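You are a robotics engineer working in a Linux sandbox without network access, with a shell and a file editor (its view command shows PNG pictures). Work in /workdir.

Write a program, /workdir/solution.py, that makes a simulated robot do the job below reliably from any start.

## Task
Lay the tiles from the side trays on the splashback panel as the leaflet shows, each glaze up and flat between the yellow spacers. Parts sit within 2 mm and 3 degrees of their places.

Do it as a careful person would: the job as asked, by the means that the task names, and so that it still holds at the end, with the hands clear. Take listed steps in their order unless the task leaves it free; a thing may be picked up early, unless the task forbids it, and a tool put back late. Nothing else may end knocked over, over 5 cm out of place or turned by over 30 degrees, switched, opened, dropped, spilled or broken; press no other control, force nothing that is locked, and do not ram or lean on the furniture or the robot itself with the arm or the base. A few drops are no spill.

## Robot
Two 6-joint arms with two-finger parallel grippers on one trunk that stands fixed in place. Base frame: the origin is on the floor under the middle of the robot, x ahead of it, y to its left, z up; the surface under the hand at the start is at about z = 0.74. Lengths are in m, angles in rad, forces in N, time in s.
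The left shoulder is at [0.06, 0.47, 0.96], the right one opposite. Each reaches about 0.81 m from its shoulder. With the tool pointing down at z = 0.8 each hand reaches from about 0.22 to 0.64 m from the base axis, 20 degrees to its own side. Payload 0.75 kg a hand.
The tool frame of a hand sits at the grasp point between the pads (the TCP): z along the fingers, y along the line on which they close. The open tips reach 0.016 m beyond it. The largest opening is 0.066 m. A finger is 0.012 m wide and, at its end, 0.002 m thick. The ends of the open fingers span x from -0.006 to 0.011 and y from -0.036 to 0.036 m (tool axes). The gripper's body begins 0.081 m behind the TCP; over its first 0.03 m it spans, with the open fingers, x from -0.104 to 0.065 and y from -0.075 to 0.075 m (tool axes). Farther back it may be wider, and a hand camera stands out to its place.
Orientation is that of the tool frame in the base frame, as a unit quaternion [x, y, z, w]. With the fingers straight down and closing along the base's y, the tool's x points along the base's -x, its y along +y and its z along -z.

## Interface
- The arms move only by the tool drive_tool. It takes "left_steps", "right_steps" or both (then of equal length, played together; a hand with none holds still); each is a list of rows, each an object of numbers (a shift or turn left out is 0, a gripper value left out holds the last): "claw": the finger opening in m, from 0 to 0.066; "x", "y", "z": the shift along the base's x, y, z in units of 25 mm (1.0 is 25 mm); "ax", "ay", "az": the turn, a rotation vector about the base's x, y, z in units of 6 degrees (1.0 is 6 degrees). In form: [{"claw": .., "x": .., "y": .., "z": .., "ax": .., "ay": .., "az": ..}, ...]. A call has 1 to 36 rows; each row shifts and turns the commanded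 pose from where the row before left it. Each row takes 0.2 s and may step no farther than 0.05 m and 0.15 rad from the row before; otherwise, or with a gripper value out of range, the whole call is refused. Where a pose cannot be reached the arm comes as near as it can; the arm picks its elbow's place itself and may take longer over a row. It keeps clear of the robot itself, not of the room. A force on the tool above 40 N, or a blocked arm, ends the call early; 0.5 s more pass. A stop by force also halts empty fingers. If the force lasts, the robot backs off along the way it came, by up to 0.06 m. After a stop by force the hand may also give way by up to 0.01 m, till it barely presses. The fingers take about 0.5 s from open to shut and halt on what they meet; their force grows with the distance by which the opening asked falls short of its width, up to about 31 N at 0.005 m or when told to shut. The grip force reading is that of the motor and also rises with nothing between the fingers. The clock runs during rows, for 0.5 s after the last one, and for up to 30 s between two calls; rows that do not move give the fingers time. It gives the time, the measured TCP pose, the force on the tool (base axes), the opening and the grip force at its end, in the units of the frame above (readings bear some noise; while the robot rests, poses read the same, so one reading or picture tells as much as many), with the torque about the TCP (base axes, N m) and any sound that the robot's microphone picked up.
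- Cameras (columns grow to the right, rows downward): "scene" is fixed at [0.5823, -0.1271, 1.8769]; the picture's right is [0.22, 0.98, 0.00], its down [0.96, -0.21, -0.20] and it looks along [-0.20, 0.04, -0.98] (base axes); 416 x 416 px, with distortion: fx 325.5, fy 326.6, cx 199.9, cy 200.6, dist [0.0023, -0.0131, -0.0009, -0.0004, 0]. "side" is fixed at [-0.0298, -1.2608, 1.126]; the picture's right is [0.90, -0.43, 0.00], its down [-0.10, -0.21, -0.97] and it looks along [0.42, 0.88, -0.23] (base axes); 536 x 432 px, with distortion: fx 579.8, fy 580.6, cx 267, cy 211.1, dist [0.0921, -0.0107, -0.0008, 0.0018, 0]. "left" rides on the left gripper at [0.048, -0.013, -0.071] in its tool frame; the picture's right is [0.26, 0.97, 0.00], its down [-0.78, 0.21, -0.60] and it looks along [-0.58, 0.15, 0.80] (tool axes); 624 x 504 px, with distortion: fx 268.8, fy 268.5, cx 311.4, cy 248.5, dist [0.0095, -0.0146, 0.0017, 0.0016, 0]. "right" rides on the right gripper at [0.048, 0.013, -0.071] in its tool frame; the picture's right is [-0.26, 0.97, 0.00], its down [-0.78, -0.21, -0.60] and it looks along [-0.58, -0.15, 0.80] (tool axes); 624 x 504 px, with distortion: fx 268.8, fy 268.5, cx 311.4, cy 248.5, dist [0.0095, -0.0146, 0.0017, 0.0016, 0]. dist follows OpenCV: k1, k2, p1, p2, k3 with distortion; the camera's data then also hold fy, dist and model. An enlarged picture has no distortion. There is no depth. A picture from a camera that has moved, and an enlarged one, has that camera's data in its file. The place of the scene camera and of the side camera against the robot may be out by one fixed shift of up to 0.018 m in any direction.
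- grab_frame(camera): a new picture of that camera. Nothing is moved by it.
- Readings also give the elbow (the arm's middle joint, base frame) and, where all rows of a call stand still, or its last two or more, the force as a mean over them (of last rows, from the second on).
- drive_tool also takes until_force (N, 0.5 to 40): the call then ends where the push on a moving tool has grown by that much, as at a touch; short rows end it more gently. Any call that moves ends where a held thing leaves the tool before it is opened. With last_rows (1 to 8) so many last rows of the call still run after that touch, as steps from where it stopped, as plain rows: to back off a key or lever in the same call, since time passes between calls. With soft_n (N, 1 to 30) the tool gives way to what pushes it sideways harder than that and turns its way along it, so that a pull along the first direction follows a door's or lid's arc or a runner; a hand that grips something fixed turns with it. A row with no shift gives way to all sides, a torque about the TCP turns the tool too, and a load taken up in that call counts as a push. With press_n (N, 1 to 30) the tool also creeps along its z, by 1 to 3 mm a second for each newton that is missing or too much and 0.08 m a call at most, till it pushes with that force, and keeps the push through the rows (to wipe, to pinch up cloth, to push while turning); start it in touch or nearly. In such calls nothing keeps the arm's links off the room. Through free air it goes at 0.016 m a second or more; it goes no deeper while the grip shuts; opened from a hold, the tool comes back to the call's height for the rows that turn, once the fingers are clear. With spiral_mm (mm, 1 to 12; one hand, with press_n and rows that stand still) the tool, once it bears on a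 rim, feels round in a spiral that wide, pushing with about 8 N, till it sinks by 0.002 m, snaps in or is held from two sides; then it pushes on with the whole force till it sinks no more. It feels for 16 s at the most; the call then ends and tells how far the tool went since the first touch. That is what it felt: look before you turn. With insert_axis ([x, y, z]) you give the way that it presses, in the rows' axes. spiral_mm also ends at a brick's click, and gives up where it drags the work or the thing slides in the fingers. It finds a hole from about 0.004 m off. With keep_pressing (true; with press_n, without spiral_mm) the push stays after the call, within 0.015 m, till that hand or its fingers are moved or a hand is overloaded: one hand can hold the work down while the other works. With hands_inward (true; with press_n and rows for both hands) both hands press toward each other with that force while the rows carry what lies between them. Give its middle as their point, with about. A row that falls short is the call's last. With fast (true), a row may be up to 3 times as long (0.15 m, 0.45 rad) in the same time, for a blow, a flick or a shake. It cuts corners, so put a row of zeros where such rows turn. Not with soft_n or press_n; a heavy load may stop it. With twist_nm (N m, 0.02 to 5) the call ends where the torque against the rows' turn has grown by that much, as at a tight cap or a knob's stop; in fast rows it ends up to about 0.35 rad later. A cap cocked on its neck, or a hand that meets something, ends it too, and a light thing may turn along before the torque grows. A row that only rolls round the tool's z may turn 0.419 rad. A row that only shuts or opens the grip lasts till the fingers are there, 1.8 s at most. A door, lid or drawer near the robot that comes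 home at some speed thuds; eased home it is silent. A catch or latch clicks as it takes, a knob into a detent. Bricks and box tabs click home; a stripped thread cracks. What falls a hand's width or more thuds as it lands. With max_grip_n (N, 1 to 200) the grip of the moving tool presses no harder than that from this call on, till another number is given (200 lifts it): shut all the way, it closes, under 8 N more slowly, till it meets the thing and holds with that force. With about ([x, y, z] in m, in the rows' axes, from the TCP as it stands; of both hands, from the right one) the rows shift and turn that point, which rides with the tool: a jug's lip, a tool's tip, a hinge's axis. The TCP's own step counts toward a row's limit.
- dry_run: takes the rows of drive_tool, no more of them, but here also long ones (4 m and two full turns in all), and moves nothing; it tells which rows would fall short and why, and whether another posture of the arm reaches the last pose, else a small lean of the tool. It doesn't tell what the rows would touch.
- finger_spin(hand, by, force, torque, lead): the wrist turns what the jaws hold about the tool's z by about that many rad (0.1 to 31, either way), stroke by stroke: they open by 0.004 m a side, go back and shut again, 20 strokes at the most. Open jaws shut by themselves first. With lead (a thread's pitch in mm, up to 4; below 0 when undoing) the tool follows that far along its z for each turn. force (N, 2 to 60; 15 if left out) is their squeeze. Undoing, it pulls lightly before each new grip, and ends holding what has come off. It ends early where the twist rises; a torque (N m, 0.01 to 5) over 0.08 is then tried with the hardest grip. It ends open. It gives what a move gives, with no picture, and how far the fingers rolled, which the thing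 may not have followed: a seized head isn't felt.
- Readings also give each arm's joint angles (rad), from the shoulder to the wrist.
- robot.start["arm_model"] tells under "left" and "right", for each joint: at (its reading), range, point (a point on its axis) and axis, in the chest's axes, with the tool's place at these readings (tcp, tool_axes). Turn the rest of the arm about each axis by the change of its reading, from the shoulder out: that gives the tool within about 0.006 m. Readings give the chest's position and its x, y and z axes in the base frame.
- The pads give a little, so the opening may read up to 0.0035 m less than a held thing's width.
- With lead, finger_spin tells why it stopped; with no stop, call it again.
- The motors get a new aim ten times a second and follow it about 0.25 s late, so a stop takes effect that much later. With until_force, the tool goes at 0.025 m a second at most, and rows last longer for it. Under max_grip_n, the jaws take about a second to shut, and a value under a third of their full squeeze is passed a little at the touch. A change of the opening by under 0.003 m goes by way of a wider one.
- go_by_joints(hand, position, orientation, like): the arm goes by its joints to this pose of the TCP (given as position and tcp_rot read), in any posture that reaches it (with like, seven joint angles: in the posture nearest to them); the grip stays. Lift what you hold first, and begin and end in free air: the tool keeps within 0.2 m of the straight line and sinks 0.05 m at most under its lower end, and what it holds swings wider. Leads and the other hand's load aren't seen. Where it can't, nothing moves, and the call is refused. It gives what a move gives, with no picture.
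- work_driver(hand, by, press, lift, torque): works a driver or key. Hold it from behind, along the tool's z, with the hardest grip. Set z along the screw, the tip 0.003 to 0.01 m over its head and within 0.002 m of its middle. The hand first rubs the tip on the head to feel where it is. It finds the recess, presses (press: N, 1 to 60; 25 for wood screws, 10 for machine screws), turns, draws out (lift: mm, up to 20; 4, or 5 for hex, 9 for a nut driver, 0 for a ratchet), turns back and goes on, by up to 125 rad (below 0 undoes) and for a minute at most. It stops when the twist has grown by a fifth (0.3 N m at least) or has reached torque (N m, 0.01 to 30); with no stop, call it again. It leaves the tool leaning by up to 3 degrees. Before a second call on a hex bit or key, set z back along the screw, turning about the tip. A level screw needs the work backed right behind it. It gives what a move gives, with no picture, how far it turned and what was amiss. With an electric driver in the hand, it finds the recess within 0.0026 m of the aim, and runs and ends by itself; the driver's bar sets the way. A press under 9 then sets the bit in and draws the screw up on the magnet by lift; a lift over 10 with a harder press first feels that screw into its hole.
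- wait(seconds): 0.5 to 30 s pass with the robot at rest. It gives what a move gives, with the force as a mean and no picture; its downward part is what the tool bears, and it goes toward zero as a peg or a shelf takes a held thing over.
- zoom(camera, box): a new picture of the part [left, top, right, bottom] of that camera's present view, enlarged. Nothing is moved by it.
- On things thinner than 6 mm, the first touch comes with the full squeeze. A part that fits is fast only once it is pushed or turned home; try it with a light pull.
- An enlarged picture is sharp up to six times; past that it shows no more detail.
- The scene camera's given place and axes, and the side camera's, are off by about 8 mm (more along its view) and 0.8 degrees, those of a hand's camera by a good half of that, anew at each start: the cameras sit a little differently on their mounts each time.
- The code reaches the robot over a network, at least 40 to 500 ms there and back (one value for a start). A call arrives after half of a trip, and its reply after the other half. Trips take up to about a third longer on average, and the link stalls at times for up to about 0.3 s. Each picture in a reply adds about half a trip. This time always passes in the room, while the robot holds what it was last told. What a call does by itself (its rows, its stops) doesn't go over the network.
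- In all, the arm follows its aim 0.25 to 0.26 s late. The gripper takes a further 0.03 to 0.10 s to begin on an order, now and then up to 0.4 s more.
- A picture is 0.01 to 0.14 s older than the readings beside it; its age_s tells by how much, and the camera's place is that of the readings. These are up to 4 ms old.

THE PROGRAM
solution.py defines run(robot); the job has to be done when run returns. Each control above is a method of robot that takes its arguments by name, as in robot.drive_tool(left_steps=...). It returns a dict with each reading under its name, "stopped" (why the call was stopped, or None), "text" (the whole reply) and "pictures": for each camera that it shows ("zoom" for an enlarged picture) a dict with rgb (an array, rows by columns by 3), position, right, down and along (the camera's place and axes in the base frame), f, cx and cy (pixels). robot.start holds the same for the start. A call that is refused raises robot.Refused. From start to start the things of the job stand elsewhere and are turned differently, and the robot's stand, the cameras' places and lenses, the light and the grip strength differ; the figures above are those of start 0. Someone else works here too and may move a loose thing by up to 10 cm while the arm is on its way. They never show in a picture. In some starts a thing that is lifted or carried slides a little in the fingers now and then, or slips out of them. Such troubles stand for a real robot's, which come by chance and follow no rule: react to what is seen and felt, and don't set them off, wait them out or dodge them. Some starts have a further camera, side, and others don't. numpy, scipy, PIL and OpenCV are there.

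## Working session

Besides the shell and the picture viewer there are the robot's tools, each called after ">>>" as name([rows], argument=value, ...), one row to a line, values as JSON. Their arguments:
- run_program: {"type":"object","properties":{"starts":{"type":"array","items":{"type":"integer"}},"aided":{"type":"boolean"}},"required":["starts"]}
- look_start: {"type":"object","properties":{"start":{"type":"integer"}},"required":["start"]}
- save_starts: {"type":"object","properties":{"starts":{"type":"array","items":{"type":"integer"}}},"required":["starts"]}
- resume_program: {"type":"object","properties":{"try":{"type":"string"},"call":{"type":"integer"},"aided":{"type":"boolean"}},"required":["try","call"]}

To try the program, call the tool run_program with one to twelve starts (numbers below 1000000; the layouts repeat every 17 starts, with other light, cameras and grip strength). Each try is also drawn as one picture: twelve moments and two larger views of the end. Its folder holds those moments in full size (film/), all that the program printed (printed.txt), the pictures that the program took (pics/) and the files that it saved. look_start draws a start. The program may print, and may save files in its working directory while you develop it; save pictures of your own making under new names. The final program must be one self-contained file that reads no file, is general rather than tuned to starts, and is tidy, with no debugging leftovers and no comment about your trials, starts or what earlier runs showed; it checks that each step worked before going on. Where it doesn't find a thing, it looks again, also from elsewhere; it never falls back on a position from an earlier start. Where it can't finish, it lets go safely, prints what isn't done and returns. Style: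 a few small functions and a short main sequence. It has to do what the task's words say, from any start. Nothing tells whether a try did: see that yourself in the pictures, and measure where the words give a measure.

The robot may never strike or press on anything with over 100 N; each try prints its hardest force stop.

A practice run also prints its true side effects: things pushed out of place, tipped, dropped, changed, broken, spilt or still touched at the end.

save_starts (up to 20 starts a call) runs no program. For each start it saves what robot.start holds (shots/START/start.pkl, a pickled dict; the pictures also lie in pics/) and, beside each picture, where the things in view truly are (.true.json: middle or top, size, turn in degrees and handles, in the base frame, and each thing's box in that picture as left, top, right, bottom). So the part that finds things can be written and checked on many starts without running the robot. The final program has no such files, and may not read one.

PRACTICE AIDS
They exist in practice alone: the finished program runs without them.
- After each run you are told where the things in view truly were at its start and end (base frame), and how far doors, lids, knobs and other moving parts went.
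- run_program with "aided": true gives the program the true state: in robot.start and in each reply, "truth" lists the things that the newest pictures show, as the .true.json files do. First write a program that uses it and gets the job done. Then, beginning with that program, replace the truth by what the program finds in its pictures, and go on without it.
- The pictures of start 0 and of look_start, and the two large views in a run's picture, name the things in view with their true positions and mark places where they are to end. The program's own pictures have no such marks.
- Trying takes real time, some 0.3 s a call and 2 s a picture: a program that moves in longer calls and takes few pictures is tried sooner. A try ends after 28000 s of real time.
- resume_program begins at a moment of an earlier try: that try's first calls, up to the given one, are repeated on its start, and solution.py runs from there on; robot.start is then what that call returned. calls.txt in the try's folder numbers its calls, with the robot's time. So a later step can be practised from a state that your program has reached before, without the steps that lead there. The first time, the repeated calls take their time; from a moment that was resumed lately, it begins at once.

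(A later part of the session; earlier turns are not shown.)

View /workdir/v/a.png

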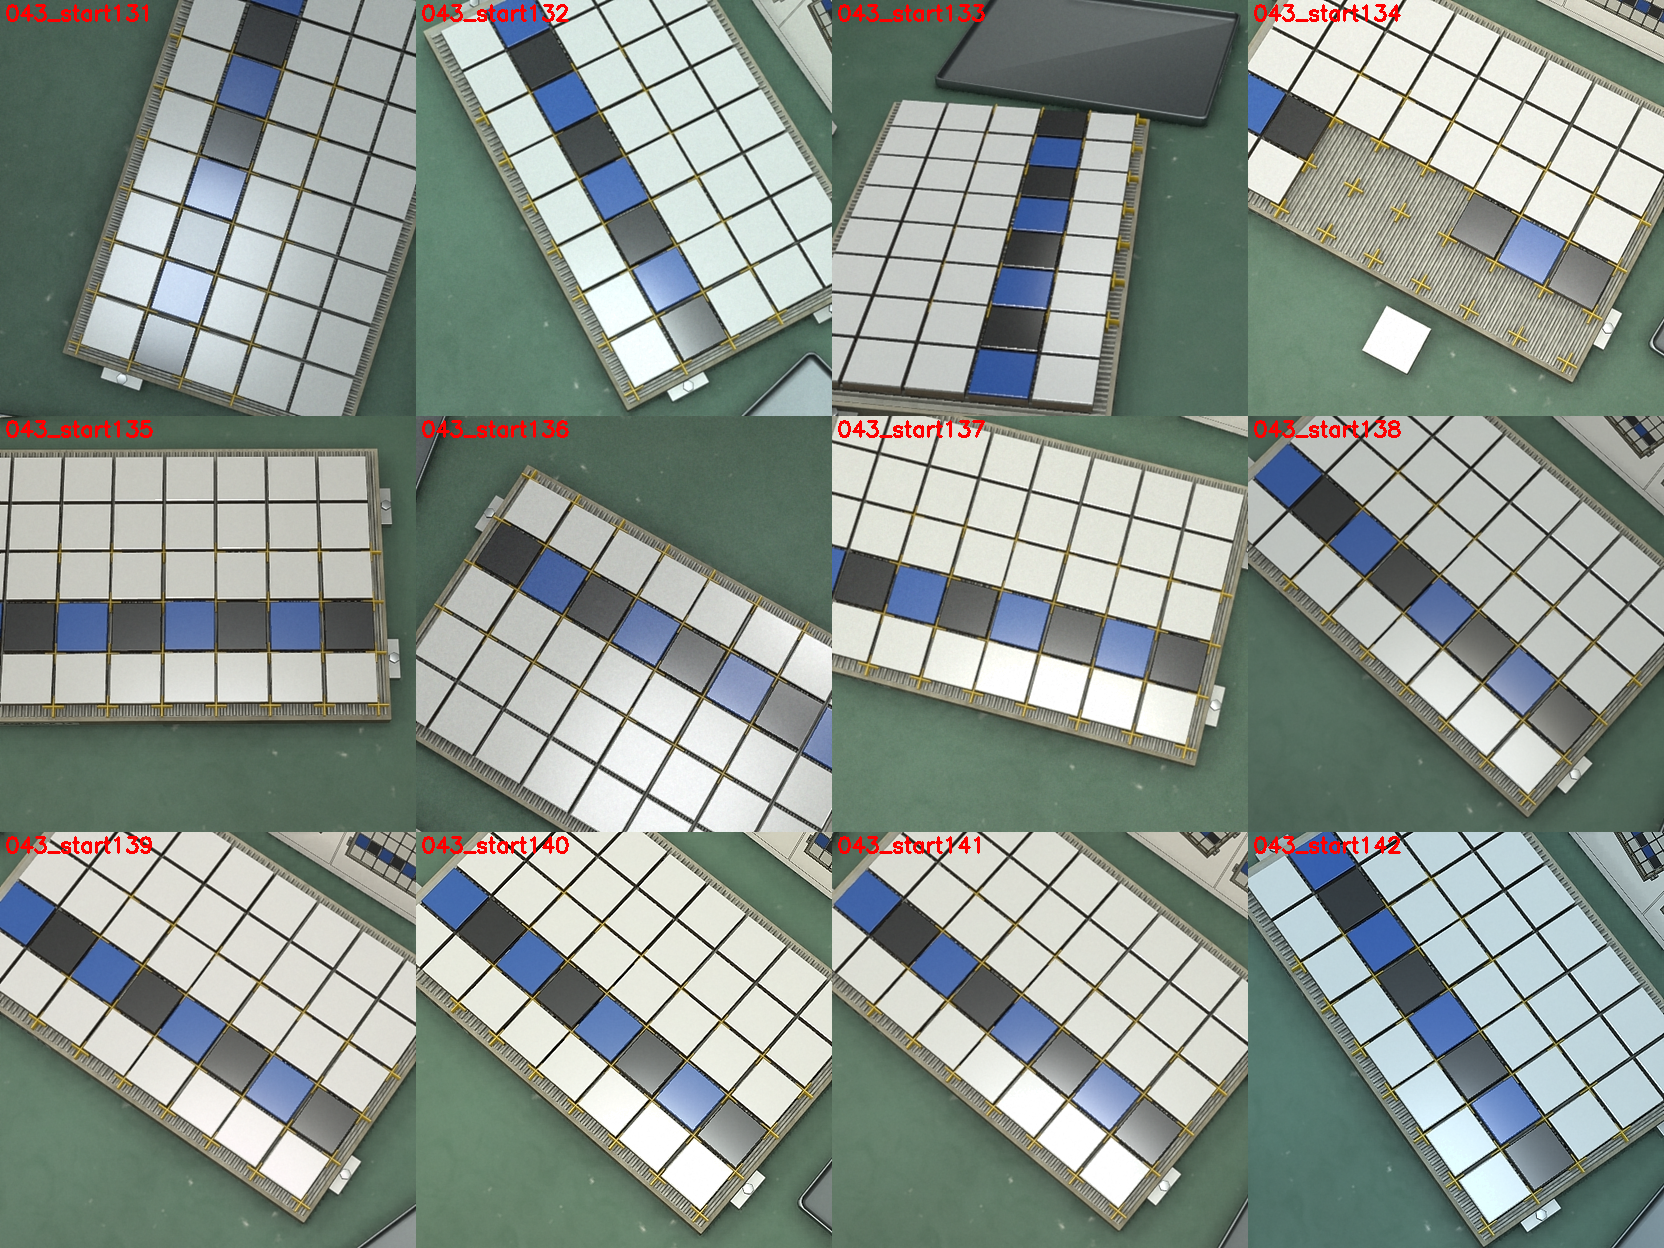

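>>> run_program(starts=[134,102,2090,2049,2044,2125,1027,1004,2031,1033,2057,1014])

```text
start 134: the program ran to its end; ended at 1334 s after 617 calls; force stops 0; side effects: none; picture: runs/051_start134/film.png
truly, at the start (base frame, m): small black tile middle [0.535, 0.385, 0.749], turned -65.0 degrees; small black tile middle [0.468, 0.356, 0.749], turned -66.0 degrees; small black tile middle [0.402, 0.327, 0.749], turned -67.0 degrees; small blue tile middle [0.505, 0.45, 0.749], turned -69.0 degrees; small blue tile middle [0.439, 0.421, 0.749], turned -67.0 degrees; small blue tile middle [0.375, 0.392, 0.749], turned -65.0 degrees; small white tile middle [0.721, -0.439, 0.749], turned -95.0 degrees; small white tile middle [0.648, -0.433, 0.749], turned -95.0 degrees; small white tile middle [0.578, -0.428, 0.749], turned -97.0 degrees; small white tile middle [0.506, -0.421, 0.749], turned -98.0 degrees; small white tile middle [0.725, -0.367, 0.749], turned -92.0 degrees; small white tile middle [0.653, -0.361, 0.749], turned -96.0 degrees; small white tile middle [0.584, -0.356, 0.749], turned -93.0 degrees; small white tile middle [0.512, -0.35, 0.749], turned -97.0 degrees; small white tile middle [0.731, -0.297, 0.749], turned -94.0 degrees; small white tile middle [0.66, -0.291, 0.749], turned -94.0 degrees
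truly, at the end (base frame, m): small black tile middle [0.496, -0.037, 0.766], turned -90.0 degrees; small black tile middle [0.495, 0.065, 0.766], turned -90.0 degrees; small black tile middle [0.496, -0.14, 0.766], turned -90.0 degrees; small blue tile middle [0.495, 0.014, 0.766], turned 0.0 degrees; small blue tile middle [0.495, -0.088, 0.766], turned 0.0 degrees; small blue tile middle [0.495, 0.118, 0.766], turned 0.0 degrees; small white tile middle [0.547, 0.117, 0.766], turned -90.0 degrees; small white tile middle [0.547, 0.065, 0.766], turned -90.0 degrees; small white tile middle [0.444, -0.089, 0.766], turned -90.0 degrees; small white tile middle [0.444, 0.117, 0.766], turned 0.0 degrees; small white tile middle [0.445, 0.014, 0.766], turned -90.0 degrees; small white tile middle [0.547, -0.088, 0.766], turned -90.0 degrees; small white tile middle [0.444, -0.037, 0.766], turned -90.0 degrees; small white tile middle [0.444, -0.141, 0.766], turned -90.0 degrees; small white tile middle [0.548, -0.036, 0.766], turned -90.0 degrees; small white tile middle [0.547, 0.014, 0.766], turned -90.0 degrees
laid 18

start 102: the program ran to its end; ended at 1081 s after 549 calls; force stops 0; side effects: none; picture: runs/051_start102/film.png
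truly, at the start (base frame, m): small black tile middle [0.517, 0.326, 0.749], turned -76.0 degrees; small black tile middle [0.446, 0.31, 0.749], turned -77.0 degrees; small black tile middle [0.376, 0.293, 0.749], turned -77.0 degrees; small blue tile middle [0.5, 0.395, 0.749], turned -80.0 degrees; small blue tile middle [0.43, 0.379, 0.749], turned -78.0 degrees; small blue tile middle [0.361, 0.363, 0.749], turned -76.0 degrees; small white tile middle [0.621, -0.477, 0.749], turned -77.0 degrees; small white tile middle [0.55, -0.495, 0.749], turned -77.0 degrees; small white tile middle [0.482, -0.512, 0.749], turned -79.0 degrees; small white tile middle [0.411, -0.528, 0.749], turned -79.0 degrees; small white tile middle [0.603, -0.408, 0.749], turned -74.0 degrees; small white tile middle [0.533, -0.425, 0.749], turned -77.0 degrees; small white tile middle [0.465, -0.441, 0.749], turned -75.0 degrees; small white tile middle [0.395, -0.458, 0.749], turned -78.0 degrees; small white tile middle [0.587, -0.34, 0.749], turned -76.0 degrees; small white tile middle [0.517, -0.356, 0.749], turned -75.0 degrees
truly, at the end (base frame, m): small black tile middle [0.495, 0.015, 0.766], turned -90.0 degrees; small black tile middle [0.496, -0.087, 0.766], turned -90.0 degrees; small black tile middle [0.496, -0.191, 0.766], turned -90.0 degrees; small blue tile middle [0.496, -0.035, 0.766], turned -180.0 degrees; small blue tile middle [0.496, 0.067, 0.766], turned -90.0 degrees; small blue tile middle [0.495, -0.138, 0.766], turned -90.0 degrees; small white tile middle [0.547, -0.035, 0.766], turned 0.0 degrees; small white tile middle [0.547, 0.068, 0.766], turned -90.0 degrees; small white tile middle [0.444, -0.035, 0.766], turned -90.0 degrees; small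 white tile middle [0.444, 0.068, 0.766], turned 0.0 degrees; small white tile middle [0.547, -0.086, 0.766], turned -90.0 degrees; small white tile middle [0.547, -0.191, 0.766], turned -90.0 degrees; small white tile middle [0.444, 0.015, 0.766], turned 0.0 degrees; small white tile middle [0.444, -0.191, 0.766], turned 0.0 degrees; small white tile middle [0.547, 0.015, 0.766], turned -90.0 degrees; small white tile middle [0.548, -0.138, 0.766], turned -90.0 degrees
laid 18

start 2090: the program ran to its end; ended at 943 s after 508 calls; force stops 0; side effects: none; picture: runs/051_start2090/film.png
truly, at the start (base frame, m): small black tile middle [0.623, 0.389, 0.749], turned -73.0 degrees; small black tile middle [0.553, 0.37, 0.749], turned -74.0 degrees; small black tile middle [0.483, 0.35, 0.749], turned -75.0 degrees; small blue tile middle [0.603, 0.458, 0.749], turned -77.0 degrees; small blue tile middle [0.533, 0.439, 0.749], turned -75.0 degrees; small blue tile middle [0.466, 0.419, 0.749], turned -74.0 degrees; small white tile middle [0.644, -0.508, 0.749], turned -125.0 degrees; small white tile middle [0.582, -0.473, 0.749], turned -111.0 degrees; small white tile middle [0.516, -0.448, 0.749], turned -113.0 degrees; small white tile middle [0.449, -0.421, 0.749], turned -114.0 degrees; small white tile middle [0.675, -0.431, 0.749], turned -108.0 degrees; small white tile middle [0.607, -0.405, 0.749], turned -112.0 degrees; small white tile middle [0.542, -0.38, 0.749], turned -109.0 degrees; small white tile middle [0.474, -0.355, 0.749], turned -113.0 degrees; small white tile middle [0.699, -0.366, 0.749], turned -110.0 degrees; small white tile middle [0.633, -0.34, 0.749], turned -110.0 degrees
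truly, at the end (base frame, m): small black tile middle [0.496, -0.037, 0.766], turned -90.0 degrees; small black tile middle [0.496, 0.065, 0.766], turned -90.0 degrees; small black tile middle [0.495, -0.141, 0.766], turned -90.0 degrees; small blue tile middle [0.496, 0.014, 0.766], turned -90.0 degrees; small blue tile middle [0.496, -0.088, 0.766], turned -90.0 degrees; small blue tile middle [0.495, 0.118, 0.766], turned -90.0 degrees; small white tile middle [0.547, 0.117, 0.766], turned 180.0 degrees; small white tile middle [0.444, 0.014, 0.766], turned -90.0 degrees; small white tile middle [0.444, -0.088, 0.766], turned -90.0 degrees; small white tile middle [0.444, -0.141, 0.766], turned -90.0 degrees; small white tile middle [0.547, 0.065, 0.766], turned -90.0 degrees; small white tile middle [0.547, -0.088, 0.766], turned -90.0 degrees; small white tile middle [0.444, 0.065, 0.766], turned -90.0 degrees; small white tile middle [0.444, 0.118, 0.766], turned -90.0 degrees; small white tile middle [0.547, -0.037, 0.766], turned -90.0 degrees; small white tile middle [0.547, 0.014, 0.766], turned -90.0 degrees
laid 18

start 2049: the program ran to its end; ended at 1141 s after 595 calls; force stops 0; side effects: none; picture: runs/051_start2049/film.png
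truly, at the start (base frame, m): small black tile middle [0.507, 0.331, 0.749], turned 94.0 degrees; small black tile middle [0.431, 0.33, 0.749], turned -80.0 degrees; small black tile middle [0.359, 0.318, 0.749], turned -81.0 degrees; small blue tile middle [0.486, 0.423, 0.749], turned 133.0 degrees; small blue tile middle [0.419, 0.401, 0.749], turned -81.0 degrees; small blue tile middle [0.349, 0.389, 0.749], turned -80.0 degrees; small white tile middle [0.636, -0.53, 0.749], turned -104.0 degrees; small white tile middle [0.565, -0.512, 0.749], turned -105.0 degrees; small white tile middle [0.497, -0.496, 0.749], turned -106.0 degrees; small white tile middle [0.426, -0.477, 0.749], turned -107.0 degrees; small white tile middle [0.652, -0.46, 0.749], turned -101.0 degrees; small white tile middle [0.581, -0.443, 0.749], turned -105.0 degrees; small white tile middle [0.514, -0.426, 0.749], turned -102.0 degrees; small white tile middle [0.444, -0.408, 0.749], turned -106.0 degrees; small white tile middle [0.669, -0.392, 0.749], turned -103.0 degrees; small white tile middle [0.608, -0.364, 0.749], turned 82.0 degrees
truly, at the end (base frame, m): small black tile middle [0.496, 0.015, 0.766], turned 90.0 degrees; small black tile middle [0.496, -0.087, 0.766], turned -90.0 degrees; small black tile middle [0.495, -0.191, 0.766], turned -90.0 degrees; small blue tile middle [0.495, -0.035, 0.766], turned 90.0 degrees; small blue tile middle [0.495, 0.067, 0.766], turned -90.0 degrees; small blue tile middle [0.496, -0.138, 0.766], turned 0.0 degrees; small white tile middle [0.547, -0.087, 0.766], turned -90.0 degrees; small white tile middle [0.547, -0.191, 0.766], turned -90.0 degrees; small white tile middle [0.443, -0.191, 0.766], turned -180.0 degrees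; small white tile middle [0.445, -0.138, 0.766], turned 180.0 degrees; small white tile middle [0.547, 0.068, 0.766], turned -90.0 degrees; small white tile middle [0.547, -0.138, 0.766], turned -90.0 degrees; small white tile middle [0.445, -0.035, 0.766], turned -90.0 degrees; small white tile middle [0.444, -0.087, 0.766], turned -180.0 degrees; small white tile middle [0.547, 0.015, 0.766], turned -90.0 degrees; small white tile middle [0.444, 0.015, 0.766], turned 0.0 degrees
laid 18

start 2044: the program ran to its end; ended at 972 s after 544 calls; force stops 0; side effects: none; picture: runs/051_start2044/film.png
truly, at the start (base frame, m): small black tile middle [0.572, 0.373, 0.749], turned -61.0 degrees; small black tile middle [0.508, 0.34, 0.749], turned -62.0 degrees; small black tile middle [0.444, 0.307, 0.749], turned -63.0 degrees; small blue tile middle [0.538, 0.436, 0.749], turned -65.0 degrees; small blue tile middle [0.474, 0.403, 0.749], turned -63.0 degrees; small blue tile middle [0.412, 0.37, 0.749], turned -62.0 degrees; small white tile middle [0.756, -0.466, 0.749], turned -90.0 degrees; small white tile middle [0.683, -0.467, 0.749], turned -90.0 degrees; small white tile middle [0.612, -0.469, 0.749], turned -91.0 degrees; small white tile middle [0.54, -0.469, 0.749], turned -92.0 degrees; small white tile middle [0.753, -0.394, 0.749], turned -86.0 degrees; small white tile middle [0.681, -0.396, 0.749], turned -90.0 degrees; small white tile middle [0.611, -0.397, 0.749], turned -87.0 degrees; small white tile middle [0.539, -0.398, 0.749], turned -91.0 degrees; small white tile middle [0.752, -0.325, 0.749], turned -88.0 degrees; small white tile middle [0.681, -0.325, 0.749], turned -88.0 degrees
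truly, at the end (base frame, m): small black tile middle [0.496, 0.015, 0.766], turned -90.0 degrees; small black tile middle [0.496, -0.087, 0.766], turned -90.0 degrees; small black tile middle [0.495, -0.191, 0.766], turned -90.0 degrees; small blue tile middle [0.496, -0.035, 0.766], turned -90.0 degrees; small blue tile middle [0.495, 0.068, 0.766], turned -90.0 degrees; small blue tile middle [0.495, -0.138, 0.766], turned -90.0 degrees; small white tile middle [0.444, -0.138, 0.766], turned -90.0 degrees; small white tile middle [0.547, 0.015, 0.766], turned -90.0 degrees; small white tile middle [0.547, -0.191, 0.766], turned -90.0 degrees; small white tile middle [0.444, 0.068, 0.766], turned -90.0 degrees; small white tile middle [0.444, -0.087, 0.766], turned -90.0 degrees; small white tile middle [0.547, 0.068, 0.766], turned -90.0 degrees; small white tile middle [0.547, -0.138, 0.766], turned -90.0 degrees; small white tile middle [0.444, -0.035, 0.766], turned -90.0 degrees; small white tile middle [0.444, -0.19, 0.766], turned -90.0 degrees; small white tile middle [0.547, -0.035, 0.766], turned -90.0 degrees
laid 18

start 2125: the program ran to its end; ended at 2198 s after 1154 calls; force stops 0; side effects: none; picture: runs/051_start2125/film.png
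truly, at the start (base frame, m): small black tile middle [0.517, 0.326, 0.749], turned -76.0 degrees; small black tile middle [0.446, 0.31, 0.749], turned -77.0 degrees; small black tile middle [0.376, 0.293, 0.749], turned -77.0 degrees; small blue tile middle [0.5, 0.395, 0.749], turned -80.0 degrees; small blue tile middle [0.43, 0.379, 0.749], turned -78.0 degrees; small blue tile middle [0.361, 0.363, 0.749], turned -76.0 degrees; small white tile middle [0.621, -0.477, 0.749], turned -77.0 degrees; small white tile middle [0.55, -0.495, 0.749], turned -77.0 degrees; small white tile middle [0.482, -0.512, 0.749], turned -79.0 degrees; small white tile middle [0.411, -0.528, 0.749], turned -79.0 degrees; small white tile middle [0.603, -0.408, 0.749], turned -74.0 degrees; small white tile middle [0.533, -0.425, 0.749], turned -77.0 degrees; small white tile middle [0.465, -0.441, 0.749], turned -75.0 degrees; small white tile middle [0.395, -0.458, 0.749], turned -78.0 degrees; small white tile middle [0.587, -0.34, 0.749], turned -76.0 degrees; small white tile middle [0.517, -0.356, 0.749], turned -75.0 degrees
truly, at the end (base frame, m): small black tile middle [0.495, 0.016, 0.766], turned -90.0 degrees; small black tile middle [0.496, -0.087, 0.766], turned -90.0 degrees; small black tile middle [0.496, -0.19, 0.766], turned -90.0 degrees; small blue tile middle [0.496, 0.067, 0.766], turned -90.0 degrees; small blue tile middle [0.496, -0.035, 0.766], turned -90.0 degrees; small blue tile middle [0.495, -0.138, 0.766], turned -90.0 degrees; small white tile middle [0.547, 0.016, 0.766], turned 0.0 degrees; small white tile middle [0.547, -0.087, 0.766], turned -90.0 degrees; small white tile middle [0.445, 0.016, 0.766], turned 0.0 degrees; small white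 tile middle [0.445, -0.087, 0.766], turned -90.0 degrees; small white tile middle [0.547, 0.067, 0.766], turned 0.0 degrees; small white tile middle [0.547, -0.138, 0.766], turned -90.0 degrees; small white tile middle [0.444, 0.068, 0.766], turned -90.0 degrees; small white tile middle [0.444, -0.191, 0.766], turned -90.0 degrees; small white tile middle [0.547, -0.035, 0.766], turned 0.0 degrees; small white tile middle [0.547, -0.19, 0.766], turned -90.0 degrees
Not done: the white tile of row 2, column 5.
laid 17

start 1027: the program ran to its end; ended at 950 s after 504 calls; force stops 0; side effects: none; picture: runs/051_start1027/film.png
truly, at the start (base frame, m): small black tile middle [0.526, 0.317, 0.749], turned -60.0 degrees; small black tile middle [0.462, 0.282, 0.749], turned -61.0 degrees; small black tile middle [0.399, 0.248, 0.749], turned -62.0 degrees; small blue tile middle [0.495, 0.396, 0.749], turned -25.0 degrees; small blue tile middle [0.433, 0.355, 0.749], turned -60.0 degrees; small blue tile middle [0.366, 0.311, 0.749], turned -61.0 degrees; small white tile middle [0.69, -0.511, 0.749], turned -70.0 degrees; small white tile middle [0.628, -0.55, 0.749], turned 152.0 degrees; small white tile middle [0.556, -0.56, 0.749], turned -72.0 degrees; small white tile middle [0.487, -0.584, 0.749], turned -73.0 degrees; small white tile middle [0.664, -0.444, 0.749], turned -67.0 degrees; small white tile middle [0.596, -0.469, 0.749], turned -71.0 degrees; small white tile middle [0.531, -0.492, 0.749], turned -68.0 degrees; small white tile middle [0.463, -0.517, 0.749], turned -72.0 degrees; small white tile middle [0.654, -0.362, 0.749], turned -155.0 degrees; small white tile middle [0.573, -0.402, 0.749], turned -69.0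 degrees
truly, at the end (base frame, m): small black tile middle [0.496, -0.034, 0.766], turned -90.0 degrees; small black tile middle [0.496, -0.137, 0.766], turned -90.0 degrees; small black tile middle [0.496, -0.241, 0.766], turned -90.0 degrees; small blue tile middle [0.495, 0.018, 0.766], turned -90.0 degrees; small blue tile middle [0.495, -0.085, 0.766], turned -90.0 degrees; small blue tile middle [0.496, -0.188, 0.766], turned 180.0 degrees; small white tile middle [0.547, -0.034, 0.766], turned -90.0 degrees; small white tile middle [0.547, -0.137, 0.766], turned 180.0 degrees; small white tile middle [0.444, 0.018, 0.766], turned -90.0 degrees; small white tile middle [0.445, -0.085, 0.766], turned -90.0 degrees; small white tile middle [0.547, 0.017, 0.766], turned 0.0 degrees; small white tile middle [0.547, -0.188, 0.766], turned -90.0 degrees; small white tile middle [0.444, -0.034, 0.766], turned -90.0 degrees; small white tile middle [0.445, -0.188, 0.766], turned -90.0 degrees; small white tile middle [0.547, -0.085, 0.766], turned 180.0 degrees; small white tile middle [0.547, -0.241, 0.766], turned -90.0 degrees
laid 18

start 1004: the program ran to its end; ended at 925 s after 510 calls; force stops 0; side effects: none; picture: runs/051_start1004/film.png
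truly, at the start (base frame, m): small black tile middle [0.489, 0.292, 0.749], turned -96.0 degrees; small black tile middle [0.417, 0.301, 0.749], turned -97.0 degrees; small black tile middle [0.346, 0.31, 0.749], turned -98.0 degrees; small blue tile middle [0.498, 0.362, 0.749], turned -100.0 degrees; small blue tile middle [0.426, 0.372, 0.749], turned -98.0 degrees; small blue tile middle [0.356, 0.381, 0.749], turned -97.0 degrees; small white tile middle [0.668, -0.528, 0.749], turned -10.0 degrees; small white tile middle [0.602, -0.51, 0.749], turned -100.0 degrees; small white tile middle [0.533, -0.5, 0.749], turned -101.0 degrees; small white tile middle [0.461, -0.488, 0.749], turned -102.0 degrees; small white tile middle [0.684, -0.451, 0.749], turned -96.0 degrees; small white tile middle [0.613, -0.44, 0.749], turned -100.0 degrees; small white tile middle [0.544, -0.428, 0.749], turned -97.0 degrees; small white tile middle [0.473, -0.417, 0.749], turned -101.0 degrees; small white tile middle [0.695, -0.382, 0.749], turned -98.0 degrees; small white tile middle [0.625, -0.37, 0.749], turned -98.0 degrees
truly, at the end (base frame, m): small black tile middle [0.495, 0.015, 0.766], turned -90.0 degrees; small black tile middle [0.496, -0.087, 0.766], turned -90.0 degrees; small black tile middle [0.496, -0.19, 0.766], turned -180.0 degrees; small blue tile middle [0.496, -0.035, 0.766], turned -180.0 degrees; small blue tile middle [0.495, 0.068, 0.766], turned -180.0 degrees; small blue tile middle [0.495, -0.138, 0.766], turned -180.0 degrees; small white tile middle [0.547, 0.068, 0.766], turned 0.0 degrees; small white tile middle [0.547, -0.19, 0.766], turned -90.0 degrees; small white tile middle [0.444, 0.068, 0.766], turned -90.0 degrees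; small white tile middle [0.444, -0.191, 0.766], turned -90.0 degrees; small white tile middle [0.547, -0.035, 0.766], turned -90.0 degrees; small white tile middle [0.547, -0.138, 0.766], turned -90.0 degrees; small white tile middle [0.444, 0.015, 0.766], turned -90.0 degrees; small white tile middle [0.444, -0.138, 0.766], turned -90.0 degrees; small white tile middle [0.548, 0.015, 0.766], turned -90.0 degrees; small white tile middle [0.547, -0.086, 0.766], turned -90.0 degrees
laid 18

start 2031: the program ran to its end; ended at 970 s after 522 calls; force stops 0; side effects: none; picture: runs/051_start2031/film.png
truly, at the start (base frame, m): small black tile middle [0.61, 0.374, 0.749], turned -66.0 degrees; small black tile middle [0.543, 0.346, 0.749], turned -67.0 degrees; small black tile middle [0.466, 0.307, 0.749], turned -97.0 degrees; small blue tile middle [0.582, 0.44, 0.749], turned -70.0 degrees; small blue tile middle [0.515, 0.412, 0.749], turned -68.0 degrees; small blue tile middle [0.45, 0.385, 0.749], turned -67.0 degrees; small white tile middle [0.592, -0.46, 0.749], turned -68.0 degrees; small white tile middle [0.525, -0.488, 0.749], turned -68.0 degrees; small white tile middle [0.46, -0.515, 0.749], turned -70.0 degrees; small white tile middle [0.393, -0.543, 0.749], turned -70.0 degrees; small white tile middle [0.563, -0.394, 0.749], turned -65.0 degrees; small white tile middle [0.496, -0.422, 0.749], turned -68.0 degrees; small white tile middle [0.432, -0.449, 0.749], turned -66.0 degrees; small white tile middle [0.365, -0.476, 0.749], turned -69.0 degrees; small white tile middle [0.536, -0.33, 0.749], turned -67.0 degrees; small white tile middle [0.47, -0.357, 0.749], turned -66.0 degrees
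truly, at the end (base frame, m): small black tile middle [0.496, 0.015, 0.766], turned -90.0 degrees; small black tile middle [0.495, -0.087, 0.766], turned -90.0 degrees; small black tile middle [0.496, -0.191, 0.766], turned -90.0 degrees; small blue tile middle [0.496, -0.035, 0.766], turned -90.0 degrees; small blue tile middle [0.495, 0.068, 0.766], turned -90.0 degrees; small blue tile middle [0.495, -0.138, 0.766], turned -90.0 degrees; small white tile middle [0.547, 0.015, 0.766], turned -90.0 degrees; small white tile middle [0.547, -0.086, 0.766], turned -90.0 degrees; small white tile middle [0.444, 0.016, 0.766], turned 0.0 degrees; small white tile middle [0.444, -0.087, 0.766], turned 0.0 degrees; small white tile middle [0.547, -0.035, 0.766], turned 0.0 degrees; small white tile middle [0.547, -0.138, 0.766], turned -90.0 degrees; small white tile middle [0.444, -0.035, 0.766], turned 0.0 degrees; small white tile middle [0.444, -0.138, 0.766], turned 0.0 degrees; small white tile middle [0.547, 0.068, 0.766], turned -90.0 degrees; small white tile middle [0.547, -0.191, 0.766], turned -90.0 degrees
laid 18

start 1033: the program ran to its end; ended at 1141 s after 548 calls; force stops 0; side effects: none; picture: runs/051_start1033/film.png
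truly, at the start (base frame, m): small black tile middle [0.577, 0.31, 0.749], turned -95.0 degrees; small black tile middle [0.505, 0.317, 0.749], turned -96.0 degrees; small black tile middle [0.433, 0.324, 0.749], turned -96.0 degrees; small blue tile middle [0.584, 0.381, 0.749], turned -99.0 degrees; small blue tile middle [0.512, 0.388, 0.749], turned -97.0 degrees; small blue tile middle [0.442, 0.395, 0.749], turned -95.0 degrees; small white tile middle [0.598, -0.468, 0.749], turned 149.0 degrees; small white tile middle [0.519, -0.476, 0.749], turned -76.0 degrees; small white tile middle [0.451, -0.495, 0.749], turned -77.0 degrees; small white tile middle [0.381, -0.513, 0.749], turned -78.0 degrees; small white tile middle [0.57, -0.388, 0.749], turned -72.0 degrees; small white tile middle [0.5, -0.407, 0.749], turned -76.0 degrees; small white tile middle [0.432, -0.425, 0.749], turned -73.0 degrees; small white tile middle [0.363, -0.444, 0.749], turned -77.0 degrees; small white tile middle [0.552, -0.321, 0.749], turned -74.0 degrees; small white tile middle [0.482, -0.339, 0.749], turned -74.0 degrees
truly, at the end (base frame, m): small black tile middle [0.495, 0.016, 0.766], turned -90.0 degrees; small black tile middle [0.496, -0.087, 0.766], turned -180.0 degrees; small black tile middle [0.495, -0.19, 0.766], turned -89.0 degrees; small blue tile middle [0.495, 0.068, 0.766], turned -90.0 degrees; small blue tile middle [0.496, -0.035, 0.766], turned -90.0 degrees; small blue tile middle [0.496, -0.138, 0.766], turned -90.0 degrees; small white tile middle [0.547, 0.017, 0.766], turned 180.0 degrees; small white tile middle [0.547, -0.086, 0.766], turned -90.0 degrees; small white tile middle [0.444, 0.016, 0.766], turned 0.0 degrees; small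 white tile middle [0.445, -0.087, 0.766], turned 0.0 degrees; small white tile middle [0.547, 0.068, 0.766], turned -90.0 degrees; small white tile middle [0.547, -0.138, 0.766], turned -90.0 degrees; small white tile middle [0.444, 0.068, 0.766], turned 0.0 degrees; small white tile middle [0.444, -0.138, 0.766], turned 0.0 degrees; small white tile middle [0.547, -0.035, 0.766], turned 0.0 degrees; small white tile middle [0.547, -0.19, 0.766], turned -90.0 degrees
laid 18

start 2057: the program ran to its end; ended at 956 s after 503 calls; force stops 1, the hardest at 40 N; side effects: none; picture: runs/051_start2057/film.png
truly, at the start (base frame, m): small black tile middle [0.517, 0.326, 0.749], turned -76.0 degrees; small black tile middle [0.446, 0.31, 0.749], turned -77.0 degrees; small black tile middle [0.376, 0.293, 0.749], turned -77.0 degrees; small blue tile middle [0.5, 0.395, 0.749], turned -80.0 degrees; small blue tile middle [0.43, 0.379, 0.749], turned -78.0 degrees; small blue tile middle [0.361, 0.363, 0.749], turned -76.0 degrees; small white tile middle [0.621, -0.478, 0.749], turned -77.0 degrees; small white tile middle [0.55, -0.495, 0.749], turned -77.0 degrees; small white tile middle [0.482, -0.512, 0.749], turned -79.0 degrees; small white tile middle [0.411, -0.528, 0.749], turned -79.0 degrees; small white tile middle [0.603, -0.408, 0.749], turned -74.0 degrees; small white tile middle [0.532, -0.425, 0.749], turned -77.0 degrees; small white tile middle [0.465, -0.442, 0.749], turned -75.0 degrees; small white tile middle [0.395, -0.459, 0.749], turned -78.0 degrees; small white tile middle [0.586, -0.34, 0.749], turned -76.0 degrees; small white tile middle [0.517, -0.357, 0.749], turned -75.0 degrees
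truly, at the end (base frame, m): small black tile middle [0.495, 0.015, 0.766], turned -90.0 degrees; small black tile middle [0.496, -0.087, 0.766], turned -90.0 degrees; small black tile middle [0.496, -0.19, 0.766], turned -90.0 degrees; small blue tile middle [0.496, -0.035, 0.766], turned -90.0 degrees; small blue tile middle [0.495, 0.067, 0.766], turned -90.0 degrees; small blue tile middle [0.495, -0.139, 0.766], turned -90.0 degrees; small white tile middle [0.548, -0.035, 0.766], turned 0.0 degrees; small white tile middle [0.547, 0.068, 0.766], turned -90.0 degrees; small white tile middle [0.444, -0.035, 0.766], turned -90.0 degrees; small white tile middle [0.444, 0.068, 0.766], turned 0.0 degrees; small white tile middle [0.547, 0.015, 0.766], turned -90.0 degrees; small white tile middle [0.547, -0.138, 0.766], turned -90.0 degrees; small white tile middle [0.444, 0.015, 0.766], turned 0.0 degrees; small white tile middle [0.445, -0.138, 0.766], turned 0.0 degrees; small white tile middle [0.547, -0.087, 0.766], turned -90.0 degrees; small white tile middle [0.547, -0.191, 0.766], turned -90.0 degrees
laid 18

start 1014: the program ran to its end; ended at 1155 s after 539 calls; force stops 0; side effects: none; picture: runs/051_start1014/film.png
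truly, at the start (base frame, m): small black tile middle [0.614, 0.365, 0.749], turned -72.0 degrees; small black tile middle [0.544, 0.344, 0.749], turned -73.0 degrees; small black tile middle [0.455, 0.325, 0.749], turned -71.0 degrees; small blue tile middle [0.593, 0.433, 0.749], turned -76.0 degrees; small blue tile middle [0.524, 0.412, 0.749], turned -74.0 degrees; small blue tile middle [0.456, 0.392, 0.749], turned -73.0 degrees; small white tile middle [0.54, -0.502, 0.749], turned -109.0 degrees; small white tile middle [0.471, -0.479, 0.749], turned -110.0 degrees; small white tile middle [0.404, -0.456, 0.749], turned -111.0 degrees; small white tile middle [0.336, -0.432, 0.749], turned -112.0 degrees; small white tile middle [0.562, -0.434, 0.749], turned -106.0 degrees; small white tile middle [0.493, -0.411, 0.749], turned -110.0 degrees; small white tile middle [0.427, -0.388, 0.749], turned -107.0 degrees; small white tile middle [0.359, -0.364, 0.749], turned -111.0 degrees; small white tile middle [0.585, -0.368, 0.749], turned -108.0 degrees; small white tile middle [0.519, -0.327, 0.749], turned -106.0 degrees
truly, at the end (base frame, m): small black tile middle [0.495, 0.015, 0.766], turned -90.0 degrees; small black tile middle [0.496, -0.087, 0.766], turned -90.0 degrees; small black tile middle [0.495, -0.191, 0.766], turned -90.0 degrees; small blue tile middle [0.496, -0.035, 0.766], turned -90.0 degrees; small blue tile middle [0.496, 0.068, 0.766], turned -90.0 degrees; small blue tile middle [0.495, -0.138, 0.766], turned -90.0 degrees; small white tile middle [0.547, -0.087, 0.766], turned -90.0 degrees; small white tile middle [0.547, -0.191, 0.766], turned -90.0 degrees; small white tile middle [0.444, 0.068, 0.766], turned -180.0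 degrees; small white tile middle [0.444, -0.138, 0.766], turned -180.0 degrees; small white tile middle [0.547, 0.015, 0.766], turned -90.0 degrees; small white tile middle [0.547, 0.067, 0.766], turned -90.0 degrees; small white tile middle [0.445, -0.035, 0.766], turned -90.0 degrees; small white tile middle [0.444, -0.087, 0.766], turned -90.0 degrees; small white tile middle [0.547, -0.035, 0.766], turned -90.0 degrees; small white tile middle [0.444, -0.191, 0.766], turned -90.0 degrees
laid 18
```

```bash
cd /workdir; for d in runs/051_*; do echo $d $(grep -c TROUBLE $d/notes.txt) $(grep -h "first fix" $d/notes.txt | sed 's/.*gain//' | tr '\n' ' '); grep -h TROUBLE $d/notes.txt | sed 's/TROUBLE //; s/ [0-9.]*$//; s/stopped in row.*held thing.*/slip/' | sort | uniq -c | tr '\n' ';' | tr -s ' '; echo; done; grep -n -B12 -A22 -m1 "does not lie flat" runs/051_start2125/notes.txt | cut -c1-200
```

```text
runs/051_start1004 1 [0.96 1. 1.04] [1. 1. 1.] [0.9 1.03 1.09] [1. 1. 1.]
 1 a tile was lost from sight;
runs/051_start1014 1 [1. 1. 1.01] [0.96 1.05 1.09] [0.98 1.01 1.01] [0.96 1.05 1.09]
 1 a tile slipped out of the fingers;
runs/051_start102 1 [1.18 0.98 0.87] [1.04 0.99 0.97] [1.03 0.99 0.98] [1.04 0.99 0.97]
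 1 the held tile was not seen;
runs/051_start1027 1 [1.04 0.99 0.97] [0.97 1. 1.04] [1. 0.99 1. ] [0.97 1. 1.04]
 1 a tile is not where it was;
runs/051_start1033 3 [1.08 0.99 0.93] [1.03 0.99 0.98] [1.05 0.98 0.98] [1.03 0.99 0.98]
 3 slip;
runs/051_start134 5 [1.04 0.99 0.96] [1. 1. 1.] [0.81 1.06 1.25] [1. 1. 1.]
 1 a tile was lost from sight; 4 slip;
runs/051_start2031 1 [0.99 0.99 1.02] [0.98 1. 1.02] [1.13 0.98 0.9 ] [0.98 1. 1.02]
 1 a tile is not where it was;
runs/051_start2044 1 [1.04 0.99 0.97] [1.03 1. 0.97] [1.03 0.99 0.98] [1.03 1. 0.97]
 1 a tile was lost from sight;
runs/051_start2049 3 [1.04 1. 0.96] [1.06 1. 0.94] [1.03 1. 0.97] [1.06 1. 0.94]
 1 a tile was lost from sight; 2 slip;
runs/051_start2057 0 [0.98 1.01 1.01] [1.07 1.07 1.03] [1.01 0.99 0.99] [1.07 1.07 1.03]

runs/051_start2090 0 [0.98 1. 1.02] [0.88 1.03 1.14] [1. 0.99 1.01] [0.88 1.03 1.14]

runs/051_start2125 25 [1. 1. 1.] [1.01 0.99 0.99] [0.93 1.03 1.11] [1.01 0.99 0.99]
 3 a stray tile was not made out; 2 a tile does not lie flat; 3 slip; 12 the fingers did not get down beside a tile; 5 the spacers were not seen;
149-  held 1.00 0.00 [-0.11  0.09 -0.26 -0.02  0.18 -0.06] depth 4.4 0.0468
150-  held 0.81 0.80 [-0.    0.01 -0.02 -0.02  0.02  0.02] depth 4.4 0.0468
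151- lay z 28.0 roll 0 panel 0.87 [  0.88   0.87 215.  ] [ 2.66 -1.22 -3.41  0.12  0.64  0.38] aside 2.82 above -3.1 [0.6, -1.2, 4.1] 1.187
152-  held 0.80 0.75 [-0.01  0.   -0.04  0.    0.01 -0.01] depth 4.4 0.0468
153- lay z 12.0 roll 0 panel 0.79 [  0.42   0.49 172.  ] [-1.19 -0.54 -1.5   0.12 -0.26 -0.21] aside 1.28 above -1.3 [0.3, -2.7, 3.6] 1.188
154-  held 0.70 0.58 [-0.01  0.03 -0.03 -0.01  0.02 -0.01] depth 4.4 0.0468
155- lay z 2.6 roll 0 panel 0.78 [  0.84   0.72 145.  ] [-0.33  1.41  0.76  0.16  0.29  0.23] aside 1.51 above 1.0 [-4.5, 5.0, 5.1] 1.203
156-  held 0.69 0.69 [ 1.59  0.03 -0.38 -0.28 -9.36  0.09] depth 3.9 0.0468
157- lay z 2.6 roll 0 panel 0.81 [  0.9    0.71 145.  ] [ 0.99  0.56  0.89 -0.43 -9.36  0.15] aside 1.36 above 5.0 [-11.0, 15.3, 6.9] 1.197
158-  held 0.75 0.71 [ 0.06 -0.02  0.08 -0.01 -0.04 -0.  ] depth 4.0 0.0468
159- lay z 2.5 roll 0 panel 0.78 [  0.88   0.67 153.  ] [-0.02  0.98 -0.14 -0.27  0.4  -0.12] aside 1.03 above 0.1 [-4.5, 5.2, 4.4] 1.266
160- laid 0.60 0.67 panel 0.80 [  0.92   0.68 227.  ] [ 0.13  0.12 -0.31 -0.03  0.01  0.06] black
161:TROUBLE a tile does not lie flat 683.2
162-survey 13 whi*0.566,0.026(0.50 1.02 1.00) bla*0.492,-0.001(0.49 0.51 1.01) unshown []
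163-MOVE (1, 4) black left direct [492.29  -0.79   0.  ] lean 34 back -0 t 694.6
164- examine 0 0.96 [-1.67 -3.4   5.27 -0.06 -2.11 -0.79]
165-  on panel [ 74.19 229.92   4.92  -0.    -1.75   0.13]
166- laid 0.81 0.64 panel 0.81 [  0.88   0.73 217.  ] [ 0.06  0.2  -0.13 -0.03  0.02 -0.01] black
167-MOVE (1, 5) blue left direct [504.5 375.5   9. ] lean 18 back 1 t 713.1
168- spot 1.00 [ 2.33  3.37  1.65 -0.18  0.98 -0.32] 1.50
169- pick 0.99 [ 0.6   0.76  0.88 -0.41  1.31 -0.24] blue [10. 18. 34.] [25. 22. 17.] [29. 42. 71.] [-0.9, 1.0, 3.4]
170- pick 0.98 [ 0.08  0.2  -0.15 -0.27  0.25 -0.08] blue [ 7. 14. 28.] [24. 20. 16.] [32. 46. 74.] [1.4, -0.6, 5.2]
171-  held 0.98 0.00 [ 0.03  0.06  0.19  0.09 -0.03  0.1 ] depth 4.0 0.0468
172-  held 0.90 0.00 [-0.01 -0.02  0.01  0.    0.01 -0.  ] depth 4.1 0.0468
173- lay z 28.0 roll 0 panel 0.79 [ 0.71  0.72 98.  ] [-0.28  1.55 -3.3   0.08  0.51  0.09] aside 1.59 above -3.1 [-0.7, 0.3, 4.0] 1.096
174-  held 0.92 0.00 [-0.01 -0.02  0.03 -0.   -0.01 -0.  ] depth 4.1 0.0468
175- lay z 12.0 roll 0 panel 0.78 [ 0.72  0.7  97.  ] [-0.3   0.35 -1.55  0.1  -0.12 -0.42] aside 0.53 above -1.5 [1.1, -0.7, 3.3] 1.117
176-  held 0.90 0.95 [-0.04 -0.02  0.04  0.02 -0.07  0.  ] depth 4.1 0.0468
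177- lay z 2.5 roll 0 panel 0.78 [ 0.61  0.46 96.  ] [ 0.01  0.59 -0.67  0.19  0.11  0.08] aside 0.62 above -0.5 [-6.1, 7.7, 5.7] 1.135
178- laid 0.87 0.87 panel 0.80 [  0.77   0.68 105.  ] [-0.22  0.34 -0.15  0.04  0.11 -0.05] blue
179-MOVE (1, 3) blue left stage [434.  359.5  12. ] lean 18 back 1 t 746.2
180- spot 1.00 [ 1.27  3.69  1.21 -0.24  1.22 -1.17] 0.47
181- pick 0.95 [ 0.85  1.01  1.42 -0.41  1.39 -0.2 ] blue [12. 20. 37.] [27. 23. 19.] [33. 49. 83.] [-0.6, -1.9, 4.7]
182- pick 0.93 [ 0.21  0.03 -0.28 -0.19  0.1  -0.05] blue [ 7. 13. 28.] [24. 20. 17.] [35. 51. 86.] [1.2, -0.4, 6.0]
183-  held 0.98 0.00 [ 0.14  0.04  0.2   0.19 -0.11 -0.15] depth 4.2 0.0468
```

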